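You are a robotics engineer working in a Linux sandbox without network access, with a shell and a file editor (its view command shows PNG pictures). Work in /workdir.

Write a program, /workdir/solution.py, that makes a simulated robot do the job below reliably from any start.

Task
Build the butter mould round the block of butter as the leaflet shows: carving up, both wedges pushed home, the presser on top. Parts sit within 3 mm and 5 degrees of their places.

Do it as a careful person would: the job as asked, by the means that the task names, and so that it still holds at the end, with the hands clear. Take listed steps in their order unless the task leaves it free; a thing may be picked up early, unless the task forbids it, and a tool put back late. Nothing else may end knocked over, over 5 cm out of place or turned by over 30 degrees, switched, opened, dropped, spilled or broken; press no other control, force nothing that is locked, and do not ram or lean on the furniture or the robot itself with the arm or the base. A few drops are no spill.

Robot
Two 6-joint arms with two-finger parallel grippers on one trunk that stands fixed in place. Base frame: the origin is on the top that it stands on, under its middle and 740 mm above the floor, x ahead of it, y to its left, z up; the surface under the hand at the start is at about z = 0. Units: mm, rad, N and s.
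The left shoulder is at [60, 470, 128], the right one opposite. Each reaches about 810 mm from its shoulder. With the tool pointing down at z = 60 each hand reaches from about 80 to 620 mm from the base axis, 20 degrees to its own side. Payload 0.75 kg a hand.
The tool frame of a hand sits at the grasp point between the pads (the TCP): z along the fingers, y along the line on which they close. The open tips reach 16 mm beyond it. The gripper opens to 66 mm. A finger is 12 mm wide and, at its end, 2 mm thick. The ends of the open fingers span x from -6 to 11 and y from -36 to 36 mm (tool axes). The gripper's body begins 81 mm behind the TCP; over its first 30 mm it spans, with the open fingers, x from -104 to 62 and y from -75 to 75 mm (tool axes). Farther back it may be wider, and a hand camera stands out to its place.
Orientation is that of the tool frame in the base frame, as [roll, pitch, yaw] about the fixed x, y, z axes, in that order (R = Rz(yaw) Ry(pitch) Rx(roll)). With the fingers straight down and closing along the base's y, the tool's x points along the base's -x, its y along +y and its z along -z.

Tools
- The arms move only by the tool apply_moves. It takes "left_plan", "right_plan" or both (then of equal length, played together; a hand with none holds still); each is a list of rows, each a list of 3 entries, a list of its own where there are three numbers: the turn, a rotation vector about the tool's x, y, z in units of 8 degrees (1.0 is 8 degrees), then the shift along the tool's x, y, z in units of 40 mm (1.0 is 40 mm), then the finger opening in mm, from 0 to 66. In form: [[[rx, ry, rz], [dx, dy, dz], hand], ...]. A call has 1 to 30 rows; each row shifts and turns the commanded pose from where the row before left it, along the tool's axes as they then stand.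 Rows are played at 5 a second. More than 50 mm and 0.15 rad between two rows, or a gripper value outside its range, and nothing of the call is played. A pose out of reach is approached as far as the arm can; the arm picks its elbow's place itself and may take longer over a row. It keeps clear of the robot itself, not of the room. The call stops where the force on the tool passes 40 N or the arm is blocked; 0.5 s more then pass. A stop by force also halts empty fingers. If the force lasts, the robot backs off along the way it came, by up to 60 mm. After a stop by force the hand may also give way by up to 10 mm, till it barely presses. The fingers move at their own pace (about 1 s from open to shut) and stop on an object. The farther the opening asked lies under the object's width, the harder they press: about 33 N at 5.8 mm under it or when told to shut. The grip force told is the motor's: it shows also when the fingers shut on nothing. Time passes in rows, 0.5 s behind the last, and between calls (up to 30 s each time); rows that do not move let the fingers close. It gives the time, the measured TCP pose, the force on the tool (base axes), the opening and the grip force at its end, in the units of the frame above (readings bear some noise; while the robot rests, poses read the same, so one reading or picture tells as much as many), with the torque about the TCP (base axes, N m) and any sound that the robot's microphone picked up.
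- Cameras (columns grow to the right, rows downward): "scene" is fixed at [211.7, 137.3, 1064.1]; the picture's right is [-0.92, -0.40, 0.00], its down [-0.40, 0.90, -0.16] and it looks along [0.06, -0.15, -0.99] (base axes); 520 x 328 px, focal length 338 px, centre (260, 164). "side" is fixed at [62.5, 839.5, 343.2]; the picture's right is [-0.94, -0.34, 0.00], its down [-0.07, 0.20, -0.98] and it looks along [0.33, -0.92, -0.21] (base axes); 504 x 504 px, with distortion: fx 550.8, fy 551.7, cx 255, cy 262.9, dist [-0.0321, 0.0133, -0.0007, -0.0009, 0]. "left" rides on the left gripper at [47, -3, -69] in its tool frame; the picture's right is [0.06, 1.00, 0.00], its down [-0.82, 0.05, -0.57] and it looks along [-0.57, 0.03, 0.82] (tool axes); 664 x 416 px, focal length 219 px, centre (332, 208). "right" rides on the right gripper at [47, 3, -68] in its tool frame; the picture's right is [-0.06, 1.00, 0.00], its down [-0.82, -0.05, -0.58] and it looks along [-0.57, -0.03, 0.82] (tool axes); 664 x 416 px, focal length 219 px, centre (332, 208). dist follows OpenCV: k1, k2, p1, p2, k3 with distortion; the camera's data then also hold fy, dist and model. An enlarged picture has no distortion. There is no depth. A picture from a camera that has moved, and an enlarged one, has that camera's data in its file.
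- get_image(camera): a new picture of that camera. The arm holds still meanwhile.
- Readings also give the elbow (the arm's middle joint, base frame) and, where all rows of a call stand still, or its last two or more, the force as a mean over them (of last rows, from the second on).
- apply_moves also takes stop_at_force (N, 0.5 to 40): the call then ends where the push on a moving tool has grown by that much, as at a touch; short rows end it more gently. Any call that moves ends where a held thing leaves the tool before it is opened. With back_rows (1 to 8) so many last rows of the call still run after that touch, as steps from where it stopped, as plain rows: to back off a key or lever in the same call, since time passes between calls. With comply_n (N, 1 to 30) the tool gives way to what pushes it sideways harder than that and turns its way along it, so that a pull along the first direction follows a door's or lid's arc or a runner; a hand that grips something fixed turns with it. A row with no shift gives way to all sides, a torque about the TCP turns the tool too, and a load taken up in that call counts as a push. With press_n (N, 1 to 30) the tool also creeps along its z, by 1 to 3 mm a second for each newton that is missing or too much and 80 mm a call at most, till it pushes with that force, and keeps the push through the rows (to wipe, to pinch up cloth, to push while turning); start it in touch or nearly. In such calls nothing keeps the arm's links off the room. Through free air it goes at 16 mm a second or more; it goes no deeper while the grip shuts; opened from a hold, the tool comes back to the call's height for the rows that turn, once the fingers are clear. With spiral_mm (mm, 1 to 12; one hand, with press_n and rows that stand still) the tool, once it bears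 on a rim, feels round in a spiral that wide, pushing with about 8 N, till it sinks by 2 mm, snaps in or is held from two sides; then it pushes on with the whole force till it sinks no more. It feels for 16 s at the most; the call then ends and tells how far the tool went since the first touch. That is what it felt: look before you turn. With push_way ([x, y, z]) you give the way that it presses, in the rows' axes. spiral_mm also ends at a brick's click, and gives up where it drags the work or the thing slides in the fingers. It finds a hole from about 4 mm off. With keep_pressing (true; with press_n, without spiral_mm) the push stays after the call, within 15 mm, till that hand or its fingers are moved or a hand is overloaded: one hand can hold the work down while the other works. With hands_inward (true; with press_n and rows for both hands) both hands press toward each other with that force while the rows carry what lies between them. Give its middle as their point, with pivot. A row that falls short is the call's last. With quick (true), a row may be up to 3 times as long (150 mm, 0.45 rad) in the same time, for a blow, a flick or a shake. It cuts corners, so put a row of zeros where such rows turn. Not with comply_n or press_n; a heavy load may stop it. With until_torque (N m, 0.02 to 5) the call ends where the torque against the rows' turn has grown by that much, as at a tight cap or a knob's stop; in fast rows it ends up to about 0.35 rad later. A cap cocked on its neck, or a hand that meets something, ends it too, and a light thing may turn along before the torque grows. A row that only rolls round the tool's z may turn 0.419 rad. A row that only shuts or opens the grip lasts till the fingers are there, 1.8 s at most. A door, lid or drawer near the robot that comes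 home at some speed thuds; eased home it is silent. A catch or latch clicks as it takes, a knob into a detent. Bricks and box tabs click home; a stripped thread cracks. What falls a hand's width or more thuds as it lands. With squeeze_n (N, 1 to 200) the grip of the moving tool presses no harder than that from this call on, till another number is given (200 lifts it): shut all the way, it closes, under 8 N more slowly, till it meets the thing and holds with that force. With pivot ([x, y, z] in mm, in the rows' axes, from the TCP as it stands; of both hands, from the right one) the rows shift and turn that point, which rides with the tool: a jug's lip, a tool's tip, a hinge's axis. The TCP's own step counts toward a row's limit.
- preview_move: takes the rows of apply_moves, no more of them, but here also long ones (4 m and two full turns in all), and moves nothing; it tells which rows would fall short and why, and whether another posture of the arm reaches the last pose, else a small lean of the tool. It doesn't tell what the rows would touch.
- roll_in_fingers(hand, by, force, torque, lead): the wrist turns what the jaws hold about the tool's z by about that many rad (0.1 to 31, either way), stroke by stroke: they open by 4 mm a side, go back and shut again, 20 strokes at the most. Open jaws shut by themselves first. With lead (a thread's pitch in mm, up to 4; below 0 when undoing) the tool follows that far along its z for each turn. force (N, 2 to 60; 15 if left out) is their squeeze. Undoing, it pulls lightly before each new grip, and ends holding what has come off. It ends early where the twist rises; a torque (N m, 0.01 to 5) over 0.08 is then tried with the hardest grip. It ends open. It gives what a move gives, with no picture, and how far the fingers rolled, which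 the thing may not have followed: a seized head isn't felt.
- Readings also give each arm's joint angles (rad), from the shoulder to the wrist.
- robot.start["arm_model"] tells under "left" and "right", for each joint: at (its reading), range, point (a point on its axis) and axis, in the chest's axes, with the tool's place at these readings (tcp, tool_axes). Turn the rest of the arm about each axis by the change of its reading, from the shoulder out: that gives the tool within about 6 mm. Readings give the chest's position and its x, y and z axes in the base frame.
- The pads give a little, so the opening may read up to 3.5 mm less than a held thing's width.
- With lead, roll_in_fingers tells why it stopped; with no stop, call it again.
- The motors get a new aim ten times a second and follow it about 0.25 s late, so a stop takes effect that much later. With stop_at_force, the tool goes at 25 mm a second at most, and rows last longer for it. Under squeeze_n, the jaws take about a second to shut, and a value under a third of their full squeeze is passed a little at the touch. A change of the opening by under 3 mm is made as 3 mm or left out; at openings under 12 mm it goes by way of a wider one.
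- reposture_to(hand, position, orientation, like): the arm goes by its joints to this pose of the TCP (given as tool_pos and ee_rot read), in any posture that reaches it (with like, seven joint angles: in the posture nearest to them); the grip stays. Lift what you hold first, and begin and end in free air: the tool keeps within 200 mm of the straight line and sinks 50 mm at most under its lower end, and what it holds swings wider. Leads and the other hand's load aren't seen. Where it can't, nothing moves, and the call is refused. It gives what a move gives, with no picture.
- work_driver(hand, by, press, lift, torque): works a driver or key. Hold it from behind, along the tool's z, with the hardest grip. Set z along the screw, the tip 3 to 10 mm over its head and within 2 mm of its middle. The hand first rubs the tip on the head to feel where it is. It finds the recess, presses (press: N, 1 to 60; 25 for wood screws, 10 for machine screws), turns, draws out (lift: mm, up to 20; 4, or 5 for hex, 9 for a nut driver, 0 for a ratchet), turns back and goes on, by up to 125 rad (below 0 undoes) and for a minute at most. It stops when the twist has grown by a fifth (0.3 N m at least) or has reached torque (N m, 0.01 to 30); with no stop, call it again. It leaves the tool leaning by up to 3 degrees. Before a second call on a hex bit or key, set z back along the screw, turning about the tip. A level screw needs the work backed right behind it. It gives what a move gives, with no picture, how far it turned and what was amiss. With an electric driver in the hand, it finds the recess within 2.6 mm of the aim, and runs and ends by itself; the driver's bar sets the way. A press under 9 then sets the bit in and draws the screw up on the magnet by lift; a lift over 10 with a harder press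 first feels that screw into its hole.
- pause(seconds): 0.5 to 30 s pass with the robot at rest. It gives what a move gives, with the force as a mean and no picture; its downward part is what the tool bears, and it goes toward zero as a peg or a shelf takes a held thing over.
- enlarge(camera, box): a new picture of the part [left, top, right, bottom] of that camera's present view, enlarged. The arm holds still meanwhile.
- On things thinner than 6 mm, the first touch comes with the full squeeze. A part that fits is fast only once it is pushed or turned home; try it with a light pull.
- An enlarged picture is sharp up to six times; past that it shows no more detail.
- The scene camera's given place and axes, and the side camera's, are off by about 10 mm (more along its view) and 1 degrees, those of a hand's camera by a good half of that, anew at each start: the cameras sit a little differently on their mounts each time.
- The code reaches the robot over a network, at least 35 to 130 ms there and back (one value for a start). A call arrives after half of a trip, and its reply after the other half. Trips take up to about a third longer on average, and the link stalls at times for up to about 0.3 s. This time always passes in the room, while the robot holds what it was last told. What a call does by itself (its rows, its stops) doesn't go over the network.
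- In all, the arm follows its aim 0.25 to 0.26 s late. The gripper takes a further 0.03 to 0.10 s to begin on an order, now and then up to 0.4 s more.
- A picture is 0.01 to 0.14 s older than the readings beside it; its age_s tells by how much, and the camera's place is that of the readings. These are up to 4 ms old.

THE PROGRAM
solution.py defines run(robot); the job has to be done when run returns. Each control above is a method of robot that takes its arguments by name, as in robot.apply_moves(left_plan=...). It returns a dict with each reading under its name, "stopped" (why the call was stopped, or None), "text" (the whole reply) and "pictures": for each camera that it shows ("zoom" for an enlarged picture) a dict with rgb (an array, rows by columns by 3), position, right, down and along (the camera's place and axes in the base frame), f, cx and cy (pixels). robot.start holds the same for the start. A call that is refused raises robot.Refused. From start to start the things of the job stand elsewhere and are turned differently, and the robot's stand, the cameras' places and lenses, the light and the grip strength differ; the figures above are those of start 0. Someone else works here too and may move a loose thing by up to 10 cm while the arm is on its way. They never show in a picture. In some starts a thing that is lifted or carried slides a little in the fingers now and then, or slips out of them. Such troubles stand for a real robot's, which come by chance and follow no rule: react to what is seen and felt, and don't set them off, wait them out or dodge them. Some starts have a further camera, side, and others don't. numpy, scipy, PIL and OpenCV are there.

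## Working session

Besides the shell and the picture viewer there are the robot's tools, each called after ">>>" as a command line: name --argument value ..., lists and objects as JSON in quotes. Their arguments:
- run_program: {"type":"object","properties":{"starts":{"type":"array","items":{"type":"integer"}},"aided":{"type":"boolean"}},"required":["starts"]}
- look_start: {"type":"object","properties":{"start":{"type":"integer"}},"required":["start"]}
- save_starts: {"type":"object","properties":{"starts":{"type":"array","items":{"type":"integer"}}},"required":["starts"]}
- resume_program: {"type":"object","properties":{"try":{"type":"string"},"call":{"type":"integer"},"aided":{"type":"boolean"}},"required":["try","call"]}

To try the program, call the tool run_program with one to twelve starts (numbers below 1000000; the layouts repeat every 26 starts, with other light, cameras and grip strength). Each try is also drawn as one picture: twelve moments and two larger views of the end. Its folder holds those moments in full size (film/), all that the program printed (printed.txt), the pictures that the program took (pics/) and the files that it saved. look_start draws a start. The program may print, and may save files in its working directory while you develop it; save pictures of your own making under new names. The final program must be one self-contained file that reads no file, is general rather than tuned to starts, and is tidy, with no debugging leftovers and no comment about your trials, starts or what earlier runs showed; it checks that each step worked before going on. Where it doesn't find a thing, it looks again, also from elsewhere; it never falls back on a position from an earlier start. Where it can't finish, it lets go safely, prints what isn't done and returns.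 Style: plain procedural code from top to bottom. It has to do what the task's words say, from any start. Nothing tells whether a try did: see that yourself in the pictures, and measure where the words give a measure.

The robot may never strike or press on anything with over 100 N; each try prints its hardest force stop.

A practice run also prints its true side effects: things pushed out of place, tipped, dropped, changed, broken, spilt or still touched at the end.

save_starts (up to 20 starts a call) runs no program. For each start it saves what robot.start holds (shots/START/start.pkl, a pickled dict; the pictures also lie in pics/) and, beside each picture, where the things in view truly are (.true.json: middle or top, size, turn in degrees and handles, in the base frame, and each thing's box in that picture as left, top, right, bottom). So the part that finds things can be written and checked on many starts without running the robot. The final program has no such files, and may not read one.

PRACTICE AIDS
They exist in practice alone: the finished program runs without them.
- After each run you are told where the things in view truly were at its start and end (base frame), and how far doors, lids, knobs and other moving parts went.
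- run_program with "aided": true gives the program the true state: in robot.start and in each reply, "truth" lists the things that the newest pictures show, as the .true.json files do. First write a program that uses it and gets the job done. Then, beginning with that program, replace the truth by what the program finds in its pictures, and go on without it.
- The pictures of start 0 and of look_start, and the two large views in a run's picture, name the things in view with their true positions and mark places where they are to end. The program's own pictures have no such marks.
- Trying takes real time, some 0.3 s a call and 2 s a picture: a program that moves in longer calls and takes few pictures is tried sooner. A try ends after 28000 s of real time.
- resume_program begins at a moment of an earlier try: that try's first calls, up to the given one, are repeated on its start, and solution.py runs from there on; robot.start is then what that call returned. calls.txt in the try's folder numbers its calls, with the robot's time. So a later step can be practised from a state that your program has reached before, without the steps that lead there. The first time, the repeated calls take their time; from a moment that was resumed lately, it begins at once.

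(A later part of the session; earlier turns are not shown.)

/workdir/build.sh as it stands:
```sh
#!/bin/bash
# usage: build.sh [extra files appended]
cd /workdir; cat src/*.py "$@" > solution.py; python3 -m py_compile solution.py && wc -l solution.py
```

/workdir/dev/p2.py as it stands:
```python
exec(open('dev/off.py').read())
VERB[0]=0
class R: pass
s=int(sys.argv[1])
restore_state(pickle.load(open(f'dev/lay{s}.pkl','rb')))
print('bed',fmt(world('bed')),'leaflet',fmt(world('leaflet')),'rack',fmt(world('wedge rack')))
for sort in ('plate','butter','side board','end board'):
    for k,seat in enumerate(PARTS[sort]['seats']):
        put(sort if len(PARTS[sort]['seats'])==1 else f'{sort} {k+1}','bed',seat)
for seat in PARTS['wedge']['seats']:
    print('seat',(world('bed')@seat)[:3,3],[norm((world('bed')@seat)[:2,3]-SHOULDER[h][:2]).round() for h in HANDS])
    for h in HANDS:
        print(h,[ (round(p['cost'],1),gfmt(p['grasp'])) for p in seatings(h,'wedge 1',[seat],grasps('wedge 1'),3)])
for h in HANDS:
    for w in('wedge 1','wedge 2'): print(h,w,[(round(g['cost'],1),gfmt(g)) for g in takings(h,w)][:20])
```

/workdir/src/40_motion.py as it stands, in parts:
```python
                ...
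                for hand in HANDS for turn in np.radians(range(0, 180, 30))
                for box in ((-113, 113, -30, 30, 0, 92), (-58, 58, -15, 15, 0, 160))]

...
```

```bash
cd /workdir && python3 /tmp/p2.py | sed -n 17,60p; grep -n "GRIPPER_BOXES" -A6 src/20_shapes.py | head -30
```

```text
tie bar 2 [370.  33.  97.] -163.0
lift 25
11 [ 210. -536.   21.] [ 0. -0. -1.] jaw 3.1 body 2.0 [-0.4 -0.3  2.7  0.   0.8 -1.5]
5 [ 210. -536.   21.] [ 0. -0. -1.] jaw 6.8 body 2.0 [-0.4 -0.3  2.7  0.   0.8 -1.5]
11 [ 207. -543.   21.] [ 0. -0. -1.] jaw 1.8 body 2.0 [-0.4 -0.3  2.7  0.   0.8  1.6]
5 [ 207. -543.   21.] [ 0. -0. -1.] jaw 6.8 body 2.0 [-0.4 -0.3  2.7  0.   0.8  1.6]
11 [ 215. -526.   21.] [ 0. -0. -1.] jaw 1.9 body 2.0 [-0.3 -0.3  2.7  0.   0.8 -1.5]
5 [ 215. -526.   21.] [ 0. -0. -1.] jaw 6.8 body 2.0 [-0.3 -0.3  2.7  0.   0.8 -1.5]
11 [ 212. -532.   21.] [ 0. -0. -1.] jaw 2.6 body 2.0 [-0.4 -0.3  2.7  0.   0.8  1.6]
5 [ 212. -532.   21.] [ 0. -0. -1.] jaw 6.8 body 2.0 [-0.4 -0.3  2.7  0.   0.8  1.6]
11 [ 205. -547.   21.] [ 0. -0. -1.] jaw 1.6 body 2.0 [-0.5 -0.3  2.7  0.   0.8 -1.6]
5 [ 205. -547.   21.] [ 0. -0. -1.] jaw 6.8 body 2.0 [-0.5 -0.3  2.7  0.   0.8 -1.6]
11 [ 202. -554.   21.] [ 0. -0. -1.] jaw 2.3 body 2.0 [-0.5 -0.3  2.7  0.   0.8  1.5]
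5 [ 202. -554.   21.] [ 0. -0. -1.] jaw 6.8 body 2.0 [-0.5 -0.3  2.7  0.   0.8  1.5]
11 [ 211. -534.   20.] [-0.1 -0.2 -1. ] jaw 1.7 body -5.2 [-0.2 -0.3  2.7 -0.2  0.8 -1.1]
5 [ 211. -534.   20.] [-0.1 -0.2 -1. ] jaw 6.8 body -5.2 [-0.2 -0.3  2.7 -0.2  0.8 -1.1]
11 [ 209. -539.   21.] [ 0.1  0.2 -1. ] jaw 1.7 body -3.2 [-0.6 -0.3  2.7  0.2  0.8 -1.9]
5 [ 209. -539.   21.] [ 0.1  0.2 -1. ] jaw 6.8 body -3.2 [-0.6 -0.3  2.7  0.2  0.8 -1.9]
11 [ 206. -545.   20.] [ 0.1  0.2 -1. ] jaw 2.4 body -5.2 [-0.7 -0.3  2.7  0.2  0.8  1.2]
5 [ 206. -545.   20.] [ 0.1  0.2 -1. ] jaw 6.8 body -5.2 [-0.7 -0.3  2.7  0.2  0.8  1.2]
11 [ 208. -541.   21.] [-0.1 -0.2 -1. ] jaw 2.4 body -3.2 [-0.2 -0.3  2.7 -0.2  0.8  1.9]
5 [ 208. -541.   21.] [-0.1 -0.2 -1. ] jaw 6.8 body -3.2 [-0.2 -0.3  2.7 -0.2  0.8  1.9]
11 [ 216. -524.   20.] [-0.1 -0.2 -1. ] jaw 3.2 body -5.2 [-0.1 -0.3  2.7 -0.2  0.9 -1.1]
5 [ 216. -524.   20.] [-0.1 -0.2 -1. ] jaw 6.8 body -5.2 [-0.1 -0.3  2.7 -0.2  0.9 -1.1]
11 [ 214. -528.   21.] [ 0.1  0.2 -1. ] jaw 3.1 body -3.2 [-0.5 -0.3  2.7  0.2  0.8 -1.8]
5 [ 214. -528.   21.] [ 0.1  0.2 -1. ] jaw 6.8 body -3.2 [-0.5 -0.3  2.7  0.2  0.8 -1.8]
11 [ 211. -534.   20.] [ 0.1  0.2 -1. ] jaw 2.0 body -5.2 [-0.6 -0.3  2.7  0.2  0.8  1.3]
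5 [ 211. -534.   20.] [ 0.1  0.2 -1. ] jaw 6.8 body -5.2 [-0.6 -0.3  2.7  0.2  0.8  1.3]
11 [ 213. -530.   21.] [-0.1 -0.2 -1. ] jaw 1.7 body -3.2 [-0.1 -0.3  2.7 -0.2  0.9  2. ]
5 [ 213. -530.   21.] [-0.1 -0.2 -1. ] jaw 6.8 body -3.2 [-0.1 -0.3  2.7 -0.2  0.9  2. ]
11 [ 206. -545.   20.] [-0.1 -0.2 -1. ] jaw 2.9 body -5.2 [-0.2 -0.3  2.7 -0.2  0.8 -1.2]
5 [ 206. -545.   20.] [-0.1 -0.2 -1. ] jaw 6.8 body -5.2 [-0.2 -0.3  2.7 -0.2  0.8 -1.2]
11 [ 204. -550.   21.] [ 0.1  0.2 -1. ] jaw 2.9 body -3.2 [-0.7 -0.3  2.7  0.2  0.9 -2. ]
5 [ 204. -550.   21.] [ 0.1  0.2 -1. ] jaw 6.8 body -3.2 [-0.7 -0.3  2.7  0.2  0.9 -2. ]
11 [ 201. -556.   20.] [ 0.1  0.2 -1. ] jaw 3.5 body -5.2 [-0.7 -0.3  2.7  0.2  0.9  1.1]
5 [ 201. -556.   20.] [ 0.1  0.2 -1. ] jaw 6.8 body -5.2 [-0.7 -0.3  2.7  0.2  0.9  1.1]
11 [ 203. -552.   21.] [-0.1 -0.2 -1. ] jaw 2.1 body -3.2 [-0.3 -0.3  2.7 -0.2  0.8  1.9]
5 [ 203. -552.   21.] [-0.1 -0.2 -1. ] jaw 6.8 body -3.2 [-0.3 -0.3  2.7 -0.2  0.8  1.9]
11 [ 220. -515.   21.] [ 0. -0. -1.] jaw 3.1 body 2.0 [-0.2 -0.3  2.7  0.   0.8 -1.4]
5 [ 220. -515.   21.] [ 0. -0. -1.] jaw 6.8 body 2.0 [-0.2 -0.3  2.7  0.   0.8 -1.4]
11 [ 217. -521.   21.] [ 0. -0. -1.] jaw 1.4 body 2.0 [-0.3 -0.3  2.7  0.   0.8  1.7]
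5 [ 217. -521.   21.] [ 0. -0. -1.] jaw 6.8 body 2.0 [-0.3 -0.3  2.7  0.   0.8  1.7]
11 [ 200. -558.   21.] [ 0. -0. -1.] jaw 2.8 body 2.0 [-0.5 -0.3  2.7  0.   0.8 -1.7]
5 [ 200. -558.   21.] [ 0. -0. -1.] jaw 6.8 body 2.0 [-0.5 -0.3  2.7  0.   0.8 -1.7]
120:GRIPPER_BOXES = [(-30, 25, -75, 75, -112, -81), (38, 64, -14, 14, -108, -76), (-45, 30, -32, 32, -230, -112),
121-                 (-108, -45, -26, 26, -162, -105)]
122:GRIPPER = [block(*box, 'black') for box in GRIPPER_BOXES]
123-
124-
125-# ---------------------------------------------------------------- the picture of the world
126-
127-# Each node is a thing, a hand or a camera, with its pose in its parent (None: the robot's base).
128-NODES = {}
```

```bash
cd /workdir && sed -i 's/(-113, 113, -30, 30, 0, 92)/(-113, 113, -30, 30, 0, 90)/' src/40_motion.py && ./mkall.sh && python3 /tmp/p2.py | tail -3 && ./build.sh dev/dbg.py && cat dev/dbg.py | head -30
```

```text
19 [np.float64(1.7), np.float64(1.7), np.float64(2.0), np.float64(2.7), np.float64(3.0)]
PLAN c0 tie bar 1 right 2.1 at[38. -0.  8.] z[-0. -0. -1.] x[ 1. -0.  0.] 2s
('right', np.float64(2.124602213481908))
2296 solution.py


# ---- development only
import pickle as _pickle, time as _time
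np.set_printoptions(precision=1, suppress=True, linewidth=200)
_TRAIL=[]; _TRUTH=[None]; _N=[0]; VERB=[1]; _CALL=[0]; _REC=[]; _PICS=[]; _LAST=[None]; _LASTP=[None]; DK=[1]
import builtins as _b
_say=_b.print; _LOG=[None]
def print(*a,**k):
    if _LOG[0]:
        _say(*a,file=_LOG[0],flush=True)
        if str(a[0]).strip().startswith(('Trouble','TROUBLE','GAVE','STOP','SOUND','Not done','Done')): _say('c%d'%_CALL[0],' '.join(map(str,a))[:130])
    else: _say(*a,**k)
def dump(sights, tag, k=1.5):
    ims=[]
    for view,names in sights:
        m=view.get('marks') or edge_marks(view,names)
        im=cv2.resize(np.clip(view['rgb'][...,::-1]*1.2,0,255).astype(np.uint8),None,fx=k,fy=k,interpolation=cv2.INTER_CUBIC)
        if len(m['node']):
            for i,p in enumerate(project(view,marks_in_world(m))[0]):
                good='good' not in m or m['good'][i]
                cv2.circle(im,(int((p[0]*k-0.5)*16),int((p[1]*k-0.5)*16)),18,(0,255,0) if good else (0,0,255),-1,cv2.LINE_AA,4)
        ims.append(im)
    H=max(i.shape[0] for i in ims)
    cv2.imwrite(f'd{_N[0]:03d}{tag}.jpg',np.hstack([np.pad(i,((0,H-i.shape[0]),(0,0),(0,0))) for i in ims]))
def fmt(T):
    s=to_steps(T); return '[%.1f %.1f %.1f|%.1f %.1f %.1f]'%(*s[:3],*np.degrees(s[3:]))
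TRUE={'butter mould bed':'bed','carved wheat plate':'plate','block of cold butter':'butter','grooved side board':'side board','end board':'end board','wedge':'wedge','tie bar':'tie bar','presser':'presser','wedge block':'wedge rack','short drying block':'short rack','long drying block':'long rack'}
def from_truth(truth):
    cnt={}
```

```bash
cd /workdir && cat src/50_look.py
```

```text
# ---------------------------------------------------------------- looking

# Leeways: the likely size of shifts along x, y, z and of turns about them.
GRIP_LEEWAY = (2, 0.5, 2, 0.025, 0.04, 0.015)
SWINGING = (2, 1, 2, 0.1, 0.1, 0.06)
LOOSE = (2, 2, 2, 0.03, 0.02, 0.03)
# The play of a part in its rack or in the mould.
PLAY = {
    'plate': (0.4, 0.4, 0.1, 0.002, 0.002, 0.008), 'butter': (2, 2, 1, 0.01, 0.01, 0.03),
    'side board': (0.3, 0.3, 0.1, 0.02, 0.001, 0.002), 'end board': (0.4, 0.4, 0.1, 0.01, 0.01, 0.01),
    'wedge': (0.7, 1.5, 1, 0.04, 0.02, 0.03), 'tie bar': (0.7, 0.7, 0.2, 0.01, 0.003, 0.01),
    'presser': (1, 1, 1, 0.01, 0.01, 0.01),
}
# The whole view of each hand's camera.
WHOLE = {}


def leeway(name, mm):
    """How far a thing on the table may be from where it is thought to be. The butter may rest on its slab's rim."""
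    if name in FALLEN:
        return np.array([1, 1, 1, 0.015, 0.015, 0.015]) * max(mm, 2)
    return (mm, mm, 3, 0.07, 0.04, mm / 80) if name == 'butter' else (mm, mm, 0.05, 0.001, 0.001, mm / 80)


def camera_pose(picture):
    u, _, v = np.linalg.svd(np.transpose([picture['right'], picture['down'], picture['along']]))
    return frame(u @ v, picture['position'])


def view_of(camera, picture):
    return dict(camera=camera + ' camera', rgb=np.asarray(picture['rgb'], np.float32), f=picture['f'],
                centre=np.array([picture['cx'], picture['cy']]))


def zoom_box(whole, points, margin):
    """The part of a camera's whole view that holds these points, with a margin in mm round them."""
    size = np.array(whole['rgb'].shape[1::-1])
    pixels, depth = project(whole, points)
    border = margin * whole['f'] / np.maximum(depth, 30)[:, None] + 3
    low, high = np.clip((pixels - border).min(0), 0, size), np.clip((pixels + border).max(0), 0, size)
    half = size * np.clip(max((high - low) / size), 1 / 6, 1) / 2
    middle = np.clip((low + high) / 2, half, size - half)
    return np.r_[middle - half, middle + half].round().astype(int).tolist()


def take(camera, points=None, margin=0):
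    """A new picture, enlarged round the points if there are any."""
    robot = LINK['robot']
    if points is None:
        return view_of(camera, robot.get_image(camera=camera)['pictures'][camera])
    box = zoom_box(WHOLE[camera], points, margin)
    return view_of(camera, robot.enlarge(camera=camera, box=box)['pictures']['zoom'])


def lookouts(hand, target, boxes):
    """Postures from which a hand's camera sees a point, at most two from each side."""
    for bearing in np.radians(range(0, 360, 20)):
        for rise in np.radians((30, 48)):
            for distance, lean in itertools.product((250, 310, 380), np.radians((20, 5, 40))):
                facing = shift(*target) @ rot_z(bearing)
                eye = carry(facing, distance * np.array([np.cos(rise), 0, np.sin(rise)]))
                tool = frame((facing @ rot_y(lean) @ rot_x(np.pi))[:3, :3], eye)
                q = reach(hand, tool @ shift(*-NODES[hand + ' camera']['pose'][:3, 3]))
                if q is not None and q[2] > 0.6 and clearance(hand, [q], hand_points(66), boxes)[0] > 35:
                    yield q
                    break


def wake(robot):
    """Read the start."""
    LINK['robot'] = robot
    note(robot.start)
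    WHOLE.update({hand: view_of(hand, robot.start['pictures'][hand]) for hand in HANDS})
    put('scene camera', None, camera_pose(robot.start['pictures']['scene']))
    for hand in HANDS:
        ARM[hand]['aim'] = ARM[hand]['q']
        put(hand + ' camera', hand, inv(world(hand)) @ camera_pose(robot.start['pictures'][hand]))


def fit_mount(hand, view):
    """Find out from the fingers in a picture how a hand's camera sits. Returns how well that fits, and the pose."""
    camera, sights = hand + ' camera', [(view, [hand + ' finger 1', hand + ' finger 2'])]
    node, steps = NODES[camera], steps_grid(x=(14, 1.4), y=(14, 1.4), z=(14, 2))
    best = (0, node['home'])
    for attempt in range(90):
        if attempt % 3:
            node['pose'] = shift(*RANDOM.normal(0, 2, 3)) @ best[1]
        else:
            node['pose'] = shift(*RANDOM.normal(0, min(attempt, 9), 3)) @ node['home']
            move_node(camera, inv(best_motion(sights, world(hand), steps, 1.1)) @ world(camera))
        share = fit(sights, {camera: (5, 5, 5, 0.006, 0.006, 0.006)}, (8, 5, 3, 2, 1.5, 1), {camera: node['home']})
        best = max(best, (share['all'], node['pose']), key=lambda pair: pair[0])
        if best[0] > 0.85 and attempt > 4:
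            break
    return best


def find_mount(hand):
    """Find out how a hand's camera sits; where the fingers show badly, also against other backgrounds."""
    fits = []
    for posture in (PARKED, OVERVIEWS[0], None):
        tips = carry(world(hand), np.array([[0, y, z] for y in (-45, 45) for z in (16, -20)]))
        fits.append(fit_mount(hand, take(hand, tips, 15)))
        share, NODES[hand + ' camera']['pose'] = max(fits, key=lambda pair: pair[0])
        if share > 0.8 or posture is None:
            return
        travel(hand, posture)


def lock_on(hand, view, names, doubt):
    """Shift the hand's supposed pose so that the things roughly match its picture. Returns by how much."""
    middle, eye = corners_of(names).mean(0), world(hand + ' camera')
    way = (middle - eye[:3, 3]) / norm(middle - eye[:3, 3])
    side = np.cross(eye[:3, 1], way)
    pivot = frame(np.c_[side / norm(side), np.cross(way, side) / norm(side), way], middle)
    for extent in (doubt, doubt / 4):
        turn = min(extent / 300, 0.1)
        steps = steps_grid(x=(extent, extent / 7), y=(extent, extent / 7), z=(extent / 2, extent / 2),
                           rz=(turn, turn / 3))
        move_node(hand, inv(best_motion([(view, names)], pivot, steps, extent / 10 + 0.3)) @ world(hand))
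    return norm((carry(world(hand + ' camera') @ inv(eye), middle) - middle) @ pivot[:3, :2])


def find_slip(sights, hand, extents):
    """Shift the supposed place of a hand's load between its fingers so that it matches the pictures."""
    grip, sights = hand + ' grip', [(view, [ARM[hand]['load']]) for view, _ in sights]
    for extent in extents:
        steps = steps_grid(x=(extent, extent / 7), z=(extent, extent / 7), ry=(extent / 45, extent / 450))
        move_node(grip, best_motion(sights, world(grip), steps, extent / 10) @ world(grip))
    steps = steps_grid(x=(2, 1), y=(2, 1), z=(2, 1), rx=(0.21, 0.03))
    move_node(grip, best_motion(sights, world(grip), steps, 0.6) @ world(grip))


def hold_at(hand, part, pose):
    put(hand + ' grip', hand, PAD)
    attach(part, hand + ' grip', pose)


def by_pin(hand):
    return ARM[hand]['load'] and ARM[hand]['grasp']['width'] < 8


def see_hang(hand):
    """Find out how far a hand's load has swung down between the jaws, or rolled round the pin that they hold."""
    part = ARM[hand]['load']
    sights, pad, start, height = [(take(hand), [part])], world(hand) @ PAD, world(part), middle_of(part)[2]
    pin, best = frame(start[:3, :3], pad[:3, 3]), (0.5, start)
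    for swing, roll in itertools.product(range(-60, 61, 12), range(-100, 101, 20) if by_pin(hand) else [0]):
        rolled = pin @ rot_z(np.radians(roll)) @ inv(pin) @ start
        hold_at(hand, part, pad @ rot_y(np.radians(swing)) @ inv(pad) @ rolled)
        if middle_of(part)[2] < height + 10:
            share = fit(sights, {hand + ' grip': SWINGING}, (12, 8, 4, 2, 1.5))[part] - abs(swing) / 1000
            best = max(best, (share, world(part)), key=lambda pair: pair[0])
    hold_at(hand, part, best[1])


def shake(sights, name, node, scatter):
    """Fit one thing again from several starting poses, in case it has settled on the wrong edges."""
    sights, start, fits = [(dict(view), [name]) for view, _ in sights], NODES[node]['pose'], []
    middle = shift(*carry(inv(world(node)), corners_of([name]).mean(0)))
    for size in (0, *[1] * 9):
        NODES[node]['pose'] = start @ middle @ from_steps(size * RANDOM.normal(0, scatter)) @ inv(middle)
        share = fit(sights, {node: scatter}, (4, 2.5, 1.5), {node: start})[name]
        fits.append((share - 0.03 * size, NODES[node]['pose']))
    NODES[node]['pose'] = max(fits, key=lambda pair: pair[0])[1]


def base_of(name):
    """The thing on the table, or the hand, that carries this one."""
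    while NODES[name]['parent'] is not None:
        name = NODES[name]['parent']
    return name


def look(hands, name, doubt, also=None):
    """Fit the hands, a thing and what carries it to new pictures from these hands' cameras.

    doubt is how far off, in mm, the hands may be; also names a further thing to fit.
    Returns whether the pictures show it all as expected.
    """
    base, holder = base_of(name), base_of('butter')
    NODES['butter']['solids'] = butter(ARM[holder]['gap'] if holder in HANDS else 53)
    names = list(dict.fromkeys(things(base) + (things(also) if also else [])))
    free, expected = {hand: hand_doubt(hand)[1] for hand in hands}, {}
    standing = [each for each in names if NODES[each]['parent'] is None]
    for each in names:
        if base_of(each) in HANDS:
            free[NODES[each]['parent']] = SWINGING if by_pin(base_of(each)) else GRIP_LEEWAY
        elif each == name and base == 'bed':
            free[each] = LOOSE
        elif each not in standing:
            free[each], expected[each] = PLAY[kind(each)], NODES[each]['home']
    points, landmarks = corners_of(names), things(also) if also and base in HANDS else list(names)
    if base in HANDS and base not in hands:
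        names += [base + ' finger 1', base + ' finger 2']
    sights = [(take(hand, points, doubt + 8), names) for hand in hands]
    before = {node: NODES[node]['pose'] for node in [*free, *standing]}
    best = (0, before)
    for attempt, extent in enumerate((12.5, 25, 40) if doubt > 5 else (5, 10, 16, 36)):
        set_poses(before)
        room = 1
        if attempt or doubt > 5:
            jumps = [lock_on(hand, view, landmarks, extent) for hand, (view, _) in zip(hands, sights)]
            room = max(3, min(jumps) - 4)
        if attempt and base in HANDS:
            find_slip(sights, base, (45, 12, 3) if attempt > 1 else (12, 3))
        free |= {each: leeway(each, room) for each in standing}
        share = fit(sights, free, expected=before | expected)
        if (name in FALLEN or name not in standing) and share[name] < 0.72 and share['all'] > 0.7:
            node = name if name in free else NODES[name]['parent']
            shake(sights, name, node, free[node])
            share = fit(sights, free, (1.5, 1), before | expected)
        score = min(share[name] + 0.1, *[view['share'] for view, _ in sights])
        if score > best[0]:
            best = (score, {node: NODES[node]['pose'] for node in before})
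        if score > 0.75:
            break
    set_poses(best[1] if best[0] > 0.5 else before)
    for hand in hands:
        learn(hand, standing and base not in FALLEN and doubt > 5 and best[0] > 0.75)
    return best[0] > 0.5
```

```bash
cd /workdir && cat src/60_survey.py
```

```text
# ---------------------------------------------------------------- finding the things on the table

CELL = 4
SPOTS = np.stack(np.meshgrid(np.arange(-40, 860, CELL), np.arange(-780, 780, CELL), [TABLE_TOP],
                             indexing='ij'), -1)[:, :, 0]
# How far the tints of a stuff may stray in light and shade.
STRAY = np.array([0.33, 0.085, 0.035])
PARKED = np.array([-0.1, -0.6, 1.8, 0, 2.0, 0])
OVERVIEWS = [np.array([swing, *bends, 0, 2.05, 0]) for swing, *bends in (
    (0.7, -0.25, 1.35), (0.3, -0.6, 1.8), (0.3, 0.15, 0.95),
    (1.1, -0.25, 1.35), (-0.4, -0.25, 1.35), (0.8, 0.15, 0.95))]
STOCK = {
    'leaflet': {}, 'bed': {},
    'long rack': {'side board 1': shift(y=-26, z=8), 'side board 2': shift(y=26, z=8)},
    'short rack': {'end board 1': shift(y=-26, z=8), 'end board 2': shift(y=26, z=8)},
    'wedge rack': {'wedge 1': shift(x=-31, z=8), 'wedge 2': shift(x=31, z=8)},
    'butter': {}, 'plate': {}, 'presser': {}, 'tie bar 1': {}, 'tie bar 2': {},
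}


def panorama(camera, count):
    """A camera's whole view, made of count x count enlarged pictures."""
    whole = take(camera)
    size = np.array(whole['rgb'].shape[1::-1])
    view = dict(whole, f=whole['f'] * count, centre=whole['centre'] * count,
                rgb=cv2.resize(whole['rgb'], None, fx=count, fy=count))
    for corner in np.array(list(itertools.product(range(count), repeat=2))):
        box = np.r_[np.floor(size * corner / count), np.ceil(size * (corner + 1) / count)].astype(int).tolist()
        tile = view_of(camera, LINK['robot'].enlarge(camera=camera, box=box)['pictures']['zoom'])
        scale = view['f'] / tile['f']
        warp = np.c_[scale * np.eye(2), view['centre'] - 0.5 - scale * (tile['centre'] - 0.5)]
        cv2.warpAffine(tile['rgb'], warp, view['rgb'].shape[1::-1], view['rgb'], borderMode=cv2.BORDER_TRANSPARENT)
    return view


def tints_at(view, points):
    pixels = (project(view, points)[0] - 0.5).astype(np.float32)
    return np.log(cv2.remap(cv2.GaussianBlur(view['rgb'], (0, 0), 1), pixels, None, cv2.INTER_LINEAR) + 6) @ TINTS.T


def stuff_map(view):
    """For each spot and each stuff: from -1 (not that) to 1 (that), 0 where nothing can be told."""
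    pixels, depth = project(view, SPOTS)
    seen, tints = inside(view, pixels) & (depth > 50), tints_at(view, SPOTS)
    table = np.median(tints[seen & (tints[..., 1] < np.percentile(tints[seen, 1], 30))], 0)
    usual = (LOG_COLOUR - LOG_COLOUR[0]) @ TINTS.T + table
    likeness = dict(zip(STUFFS, np.exp(-0.25 * np.sum(((tints - usual[:, None, None]) / STRAY) ** 2, -1))))
    bare = cv2.erode((seen & (likeness['table'] > 0.5)).astype(np.uint8), np.ones((7, 7)))
    if bare.any():
        seen &= cv2.dilate(cv2.fillConvexPoly(bare, cv2.convexHull(cv2.findNonZero(bare)), 1), np.ones((9, 9))) > 0
    likeness['walnut'] = likeness['hole'] = likeness['walnut'] + likeness['hole']
    likeness['table'] += likeness['white'] / 2
    likeness['pin'] = 0 * bare
    share = np.stack([likeness[stuff] for stuff in STUFFS], -1)
    share /= np.maximum(share.max(-1, keepdims=True), 0.1)
    return (2 * share - 1) * (seen * (1 - share[..., STUFFS.index('black')]))[..., None]


def footprint(view, name):
    """The spots that a thing covers as this camera sees it, with their stuffs, and the spots just round them."""
    names, eye = things(name), world(view['camera'])[:3, 3]
    corners = corners_of(names)
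    shadow = eye + (corners - eye) * np.minimum(eye[2] / np.maximum(eye[2] - corners[:, 2:], 1), 4)
    cells = (shadow - SPOTS[0, 0])[:, :2] / CELL
    low, high = (cells.min(0) - 4).astype(int), (cells.max(0) + 5).astype(int)
    cells = np.mgrid[low[0]:high[0], low[1]:high[1]].reshape(2, -1).T
    stuff = cast(view, project(view, SPOTS[0, 0] + CELL * np.c_[cells, 0 * cells[:, 0]])[0], names)[2]
    away = cv2.distanceTransform((stuff == 0).reshape(high - low).astype(np.uint8), cv2.DIST_L2, 3).ravel()
    return cells[stuff > 0], stuff[stuff > 0], cells[(away > 1.2) & (away < 3.5)]


def map_values(odds, cells, stuff):
    return odds[np.clip(cells[..., 0], 0, odds.shape[0] - 1), np.clip(cells[..., 1], 0, odds.shape[1] - 1), stuff]


def slide(view, odds, name, pose, extent):
    """Shift a thing from this pose to where its colours match best. Returns the match and the new pose."""
    move_node(name, pose)
    cells, stuff, round_it = footprint(view, name)
    if not len(cells):
        return -1, pose
    step = 1 + len(cells) // 300
    shifts = np.mgrid[-extent:extent + 1, -extent:extent + 1].reshape(2, -1, 1).transpose(1, 2, 0)
    match = (map_values(odds, cells[::step] + shifts, stuff[::step]).mean(1)
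             + map_values(odds, round_it[::1 + len(round_it) // 200] + shifts, 0).mean(1)) / 2
    return match.max(), shift(*CELL * shifts[match.argmax(), 0]) @ pose


def likely_poses(view, odds, name, former):
    """The poses on the table at which a thing's colours match, best first, each with its match."""
    solids, box = [solid for each in things(name) for solid in NODES[each]['solids']], BOXES[kind(name)][0]
    size = np.sqrt((box[1] - box[0]) * (box[3] - box[2])) / CELL
    heat = odds[..., list({STUFFS.index(solid['stuff']) for solid in solids})].max(-1)
    heat = cv2.GaussianBlur(np.maximum(heat, 0), (0, 0), size / 3)
    peaks = np.argwhere((heat == cv2.dilate(heat, np.ones((int(size), int(size))))) & (heat > 0.2))
    eye, height = world(view['camera'])[:3, 3], max(box[5] for box in BOXES[kind(name)]) / 2
    turns = heading(former) + np.radians(range(-30, 31, 15) if name == 'leaflet' else range(-90, 90, 15))
    found = []
    for peak in sorted(peaks.tolist(), key=lambda cell: -heat[tuple(cell)])[:7]:
        spot = SPOTS[tuple(peak)] + (eye - SPOTS[tuple(peak)]) * height / eye[2]
        poses, extent = [shift(*spot[:2]) @ rot_z(turn) for turn in turns], int(size / 2) + 2
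        for turn in (0.13, 0.06, 0.03, 0.015, 0):
            match, pose = max((slide(view, odds, name, pose, extent) for pose in poses), key=lambda pair: pair[0])
            poses, extent = [pose @ rot_z(sign * turn) for sign in (-1, 0, 1)], 4
        found.append((match, pose))
    return sorted(found, key=lambda pair: -pair[0])


def is_carved(view, name):
    """Whether both ends of a plate's top are patterned, beyond what a peg's hole would make."""
    spots = np.stack(np.meshgrid(np.arange(22, 46), np.arange(-16, 17), [15]), -1)[:, :, 0]
    ends = [tints_at(view, carry(world(name), spots * (sign, 1, 1)))[..., 0] for sign in (-1, 1)]
    return all(np.percentile(abs(end - np.median(end)), 70) > 0.1 for end in ends)


def see_carving(views):
    """Turn the plate's model over if the pictures show the carving on its other face."""
    top, votes = world('plate'), 0
    under = top @ shift(z=15) @ rot_x(np.pi)
    for view in views:
        eye = carry(inv(top), world(view['camera'])[:3, 3])
        move_node('plate', top if eye[2] > 0 else under)
        votes += eye[2] / norm(eye) * view['marks']['good'].sum() ** 2 * (1 if is_carved(view, 'plate') else -1)
    move_node('plate', top if votes > 0 else under)


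def see_grooves(view, board):
    """Turn a side board's model round if the notches of its grooves show on its other face."""
    spots = np.array([[[x + step, y, 85] for x in (-65, 65) for step in (-2, 0, 2)] for y in (-3.5, 3.5)])
    notched, plain = tints_at(view, carry(world(board), spots))[..., 0].mean(1)
    if notched > plain:
        NODES[board].update({key: NODES[board][key] @ HALF_TURN for key in ('pose', 'home')})


def is_there(view, name):
    """Whether a picture shows a thing at or very near the place where it is thought to be."""
    former = world(name)
    share = fit([(view, things(name))], {name: leeway(name, 4)})['all']
    move_node(name, former)
    return share > 0.6


def search(view, wanted):
    """Look for these things in a picture of the table. Returns the ones that it does not show well."""
    odds = stuff_map(view)
    former = {name: world(name) for name in wanted}
    for name in wanted:
        move_node(name, NOWHERE)
    missing = []
    for name in wanted:
        unexplained = cast(view, project(view, SPOTS.reshape(-1, 3))[0])[2].reshape(SPOTS.shape[:2]) == 0
        best = (0.7 if name == 'leaflet' else 1.15, NOWHERE)
        for match, pose in likely_poses(view, odds * unexplained[..., None], name, former[name])[:3]:
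            move_node(name, pose)
            if match + 0.9 < best[0] or name in ('plate', 'presser') and is_carved(view, name) != (name == 'plate'):
                continue
            share = fit([(view, things(name))], {name: leeway(name, 6)}, (8, 6, 4, 2.5, 1.5))['all']
            if match + share > best[0]:
                best = (match + share, world(name))
        move_node(name, best[1])
        if best[1] is NOWHERE:
            missing.append(name)
        for board in things(name):
            if kind(board) == 'side board' and name == 'long rack' and name not in missing:
                see_grooves(view, board)
    for name in missing:
        move_node(name, former[name])
    return missing


def facets(name):
    """Points over the boxes of a thing, each with its face's normal times the area that it stands for."""
    rows, spacing = [], np.ptp(thing_points(name, np.eye(4)), axis=0).max() / 9
    for box, axis, side in itertools.product(BOXES[kind(name)], range(3), (0, 1)):
        low, size = np.array(box[::2]), np.ptp(np.reshape(box, (3, 2)), axis=1)
        shares = [[side] if k == axis else (np.arange(count) + 0.5) / count
                  for k, count in enumerate(np.ceil(size / spacing).astype(int))]
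        points = low + size * np.stack(np.meshgrid(*shares), -1).reshape(-1, 3)
        area = np.eye(3)[axis] * (2 * side - 1) * size.prod() / size[axis] / len(points)
        rows.append(np.c_[points, np.tile(area, (len(points), 1))])
    return np.hsplit(np.concatenate(rows), 2)


def evidence(view, part):
    """For each spot: how much better a part's colour suits it than what is known there, and how high that is."""
    odds, eye = stuff_map(view), world(view['camera'])[:3, 3]
    pixels = project(view, SPOTS.reshape(-1, 3))[0]
    depth, _, stuff = cast(view, pixels, things())
    stuff = stuff.reshape(*odds.shape[:2], 1)
    gain = odds[..., STUFFS.index(NODES[part]['solids'][0]['stuff'])] - np.take_along_axis(odds, stuff, -1)[..., 0]
    gain[stuff[..., 0] == STUFFS.index('paper')] = 0
    if part == 'plate':
        gain = cv2.morphologyEx(gain, cv2.MORPH_CLOSE, np.ones((7, 7)))
    return eye, np.dstack([gain, (eye[2] + depth * rays(view, pixels)[:, 2]).reshape(gain.shape)]).astype(np.float32)


def colour_match(part, maps, turns, places):
    """How well a part, with its middle at each of these places, accounts for colours that the known things do not."""
    points, areas = facets(part)
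    axes = turns.as_matrix().reshape(-1, 3, 3).transpose(0, 2, 1)
    spots, faces, total = (points - own_middle(part)) @ axes + places[:, None], areas @ axes, 0
    for eye, known in maps:
        shadow = eye + (spots - eye) * eye[2] / np.maximum(eye[2] - spots[..., 2:], 50)
        cells = ((shadow - SPOTS[0, 0])[..., 1::-1] / CELL).astype(np.float32)
        gain, height = cv2.split(cv2.remap(known, cells, None, cv2.INTER_LINEAR))
        way = (eye - places) / norm(eye - places, axis=1, keepdims=True)
        total += np.sum(gain * (spots[..., 2] > height - 4) * np.maximum(faces @ way[..., None], 0)[..., 0], 1)
    return total / norm(areas, axis=1).sum() / len(maps)


def fallen_poses(part, maps):
    """The few poses, any way up, in which a part's colour matches best: random ones, bettered in small steps."""
    corners = carry(inv(world(part)), corners_of([part])) - own_middle(part)

    def rate(turns, places):
        lowest = (corners @ turns.as_matrix().transpose(0, 2, 1))[..., 2].min(1) + places[:, 2]
        places[:, 2] -= np.minimum(lowest, 0)
        return colour_match(part, maps, turns, places) - 0.0006 * places[:, 2]

    heat = sum(np.maximum(cv2.blur(known[..., 0], (5, 5)), 0) for _, known in maps).ravel() ** 3 + 1e-9
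    heat = heat * np.exp(-(norm(SPOTS - LOST[part][:3, 3], axis=2).ravel() / 300) ** 2)
    count = 6000
    places = SPOTS.reshape(-1, 3)[RANDOM.choice(len(heat), count, p=heat / heat.sum())]
    places = places + RANDOM.normal(0, 15, (count, 3))
    turns = Rotation.from_euler('xyz', np.c_[RANDOM.integers(4, size=(count, 2)) * np.pi / 2,
                                             RANDOM.uniform(0, 2 * np.pi, count)])
    best = np.argsort(-rate(turns, places))[:150]
    for size in np.geomspace(1, 0.08, 24):
        turns, places = turns[np.repeat(best, 16)], places[np.repeat(best, 16)]
        steps = RANDOM.normal(0, size, (len(places), 6)) * (RANDOM.random((len(places), 6)) < 0.5)
        steps[::16] = 0
        turns, places = Rotation.from_rotvec(0.45 * steps[:, 3:]) * turns, places + 18 * steps[:, :3]
        rating = rate(turns, places)
        best = rating.reshape(-1, 16).argmax(1) + np.arange(0, len(places), 16)
    poses, outlines = [], []
    for k in best[np.argsort(-rating[best])]:
        outline = turns[k].apply(corners[:8]) + places[k]
        if all(norm(outline[:, None] - other, axis=2).min(1).max() > 12 for other in outlines):
            poses.append(frame(turns[k].as_matrix(), places[k]) @ shift(*-own_middle(part)))
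            outlines.append(outline)
    return poses[:6]


def turned_over(part, pose):
    """A pose and the others in which the part takes up about the same room."""
    middle, size = shift(*own_middle(part)), np.ptp(np.reshape(BOXES[kind(part)][0], (3, 2)), axis=1)
    return [pose @ middle @ frame(turn) @ inv(middle) for turn in Rotation.create_group('O').as_matrix()
            if abs(abs(turn @ size) - size).max() < 11]


def locate(part, views):
    """Look for a part that may lie any way up, and put it at the likeliest pose. Returns how well that fits."""
    FALLEN.add(part)
    guesses = [world(part), NODES[part]['origin']] + [world('bed') @ seat for seat in free_seats(kind(part))]
    move_node(part, NOWHERE)
    sights, maps = [(view, [part]) for view in views], [evidence(view, part) for view in views]

    def try_pose(pose, spreads):
        move_node(part, pose)
        share = fit(sights, {part: leeway(part, 8)}, spreads)[part]
        share += 0.02 * world(part)[2, 2] - 0.03 * max(-3 - corners_of([part])[:, 2].min(), 0)
        turn = Rotation.from_matrix(world(part)[None, :3, :3])
        share += 2 * min(colour_match(part, maps, turn, middle_of(part)[None])[0], 0)
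        return dict(share=share, found=sum(view['marks']['good'].sum() for view in views), pose=world(part))

    best = max((try_pose(pose, (8, 6, 4, 2.5, 1.5)) for pose in fallen_poses(part, maps) + guesses),
               key=lambda each: each['share'])
    best = max((try_pose(pose, (4, 2.5, 1.5)) for pose in turned_over(part, best['pose'])),
               key=lambda each: each['share'] + 0.08 * np.log(each['found'] + 1))
    move_node(part, best['pose'])
    move_node(part, shift(z=max(-corners_of([part])[:, 2].min(), 0)) @ world(part))
    if part == 'plate':
        see_carving(views)
    return best['share']


def in_sight():
    """The things whose places are known."""
    return [name for name in things() if world(name)[2, 3] > -500 and name not in LOST]


def get_bearings(hand, view):
    """Fit a hand's pose to a wide picture of the table. Returns whether that worked."""
    former = world(hand)
    for doubt in (70, 15):
        lock_on(hand, view, in_sight(), doubt)
    if fit([(view, in_sight())], {hand: (20, 20, 20, 0.1, 0.1, 0.1)}, (12, 8, 6, 4, 2.5))['all'] > 0.4:
        return True
    move_node(hand, former)
    return False


def close_views(part):
    """Pictures of a part from nearby, from sides as different as the free hands can get to."""
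    target, ways, views = middle_of(part), [np.array([0, 0, 1])], []
    boxes = thing_boxes(in_sight())

    def way_to(hand, q):
        way = true_pose(hand, q)[:3, 3] - target
        return way / norm(way)

    def worth(option):
        way = way_to(*option)
        hidden = distance_to(boxes, target + np.outer(range(30, 250, 10), way)[None])[0] < 0
        return norm(way - ways, axis=1).min() - hidden + RANDOM.normal(0, 0.05)

    for _ in range(3):
        options = [(hand, q) for hand in HANDS if not ARM[hand]['load']
                   for q in lookouts(hand, target, surroundings(hand))]
        if options:
            hand, q = max(options, key=worth)
            ways.append(way_to(hand, q))
            travel(hand, q)
            view = panorama(hand, 2)
            if get_bearings(hand, view):
                views.append(dict(view, camera=f'viewpoint {len(views)}'))
                put(views[-1]['camera'], None, world(view['camera']))
            park(hand)
    return views


def align_cameras(scene, views):
    """Make the scene camera and the hands agree on where the things are."""
    free = {name: leeway(name, 30) for name in in_sight() if NODES[name]['parent'] is None}
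    free |= {hand: hand_doubt(hand)[1] for hand in views} | {'scene camera': (10, 10, 20, 0.017, 0.017, 0.017)}
    expected = {hand: world(hand) for hand in views} | {'scene camera': NODES['scene camera']['home']}
    seen = {hand: view for hand, view in views.items() if get_bearings(hand, view)}
    fit([(view, in_sight()) for view in (scene, *seen.values())], free, (6, 4, 2.5, 1.5), expected)
    for hand in views:
        learn(hand, hand in seen)


def park(hand):
    if abs(ARM[hand]['q'] - PARKED).max() > 0.1:
        travel(hand, PARKED)


def survey(needed, first=False):
    """Bring the picture of the table up to date, looking from more places till the needed things are found."""
    for hand in HANDS:
        park(hand)
    scene = panorama('scene', 3)
    loose = [name for name in things() if NODES[name]['parent'] is None and name not in LOST]
    wanted = [name for name in loose if first or not is_there(scene, name)]
    for part in FALLEN.intersection(wanted):
        lose(part)
    wanted = search(scene, [name for name in wanted if name not in LOST])
    for number, posture in enumerate(OVERVIEWS):
        if not first and not LOST and not set(wanted) & set(needed):
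            break
        views = {}
        for hand in HANDS:
            if not ARM[hand]['load']:
                set_fingers(hand, 66)
                travel(hand, posture)
                views[hand] = panorama(hand, 2)
        align_cameras(scene, views)
        for view in views.values():
            wanted = search(view, wanted)
        for part in [name for name in wanted if name in needed and kind(name) in PARTS and number > 2]:
            wanted.remove(part)
            lose(part)
        guessed = [part for part in LOST if locate(part, [scene, *views.values()]) > 0.4]
        for part in list(LOST):
            if part in guessed and locate(part, [scene, *close_views(part)]) > 0.55:
                del LOST[part]
            else:
                move_node(part, NOWHERE)
        first = False
    missing = [kind(name) for name in needed if name not in in_sight() and base_of(name) not in HANDS]
    if missing:
        raise Trouble('cannot find the ' + ', the '.join(missing))
```

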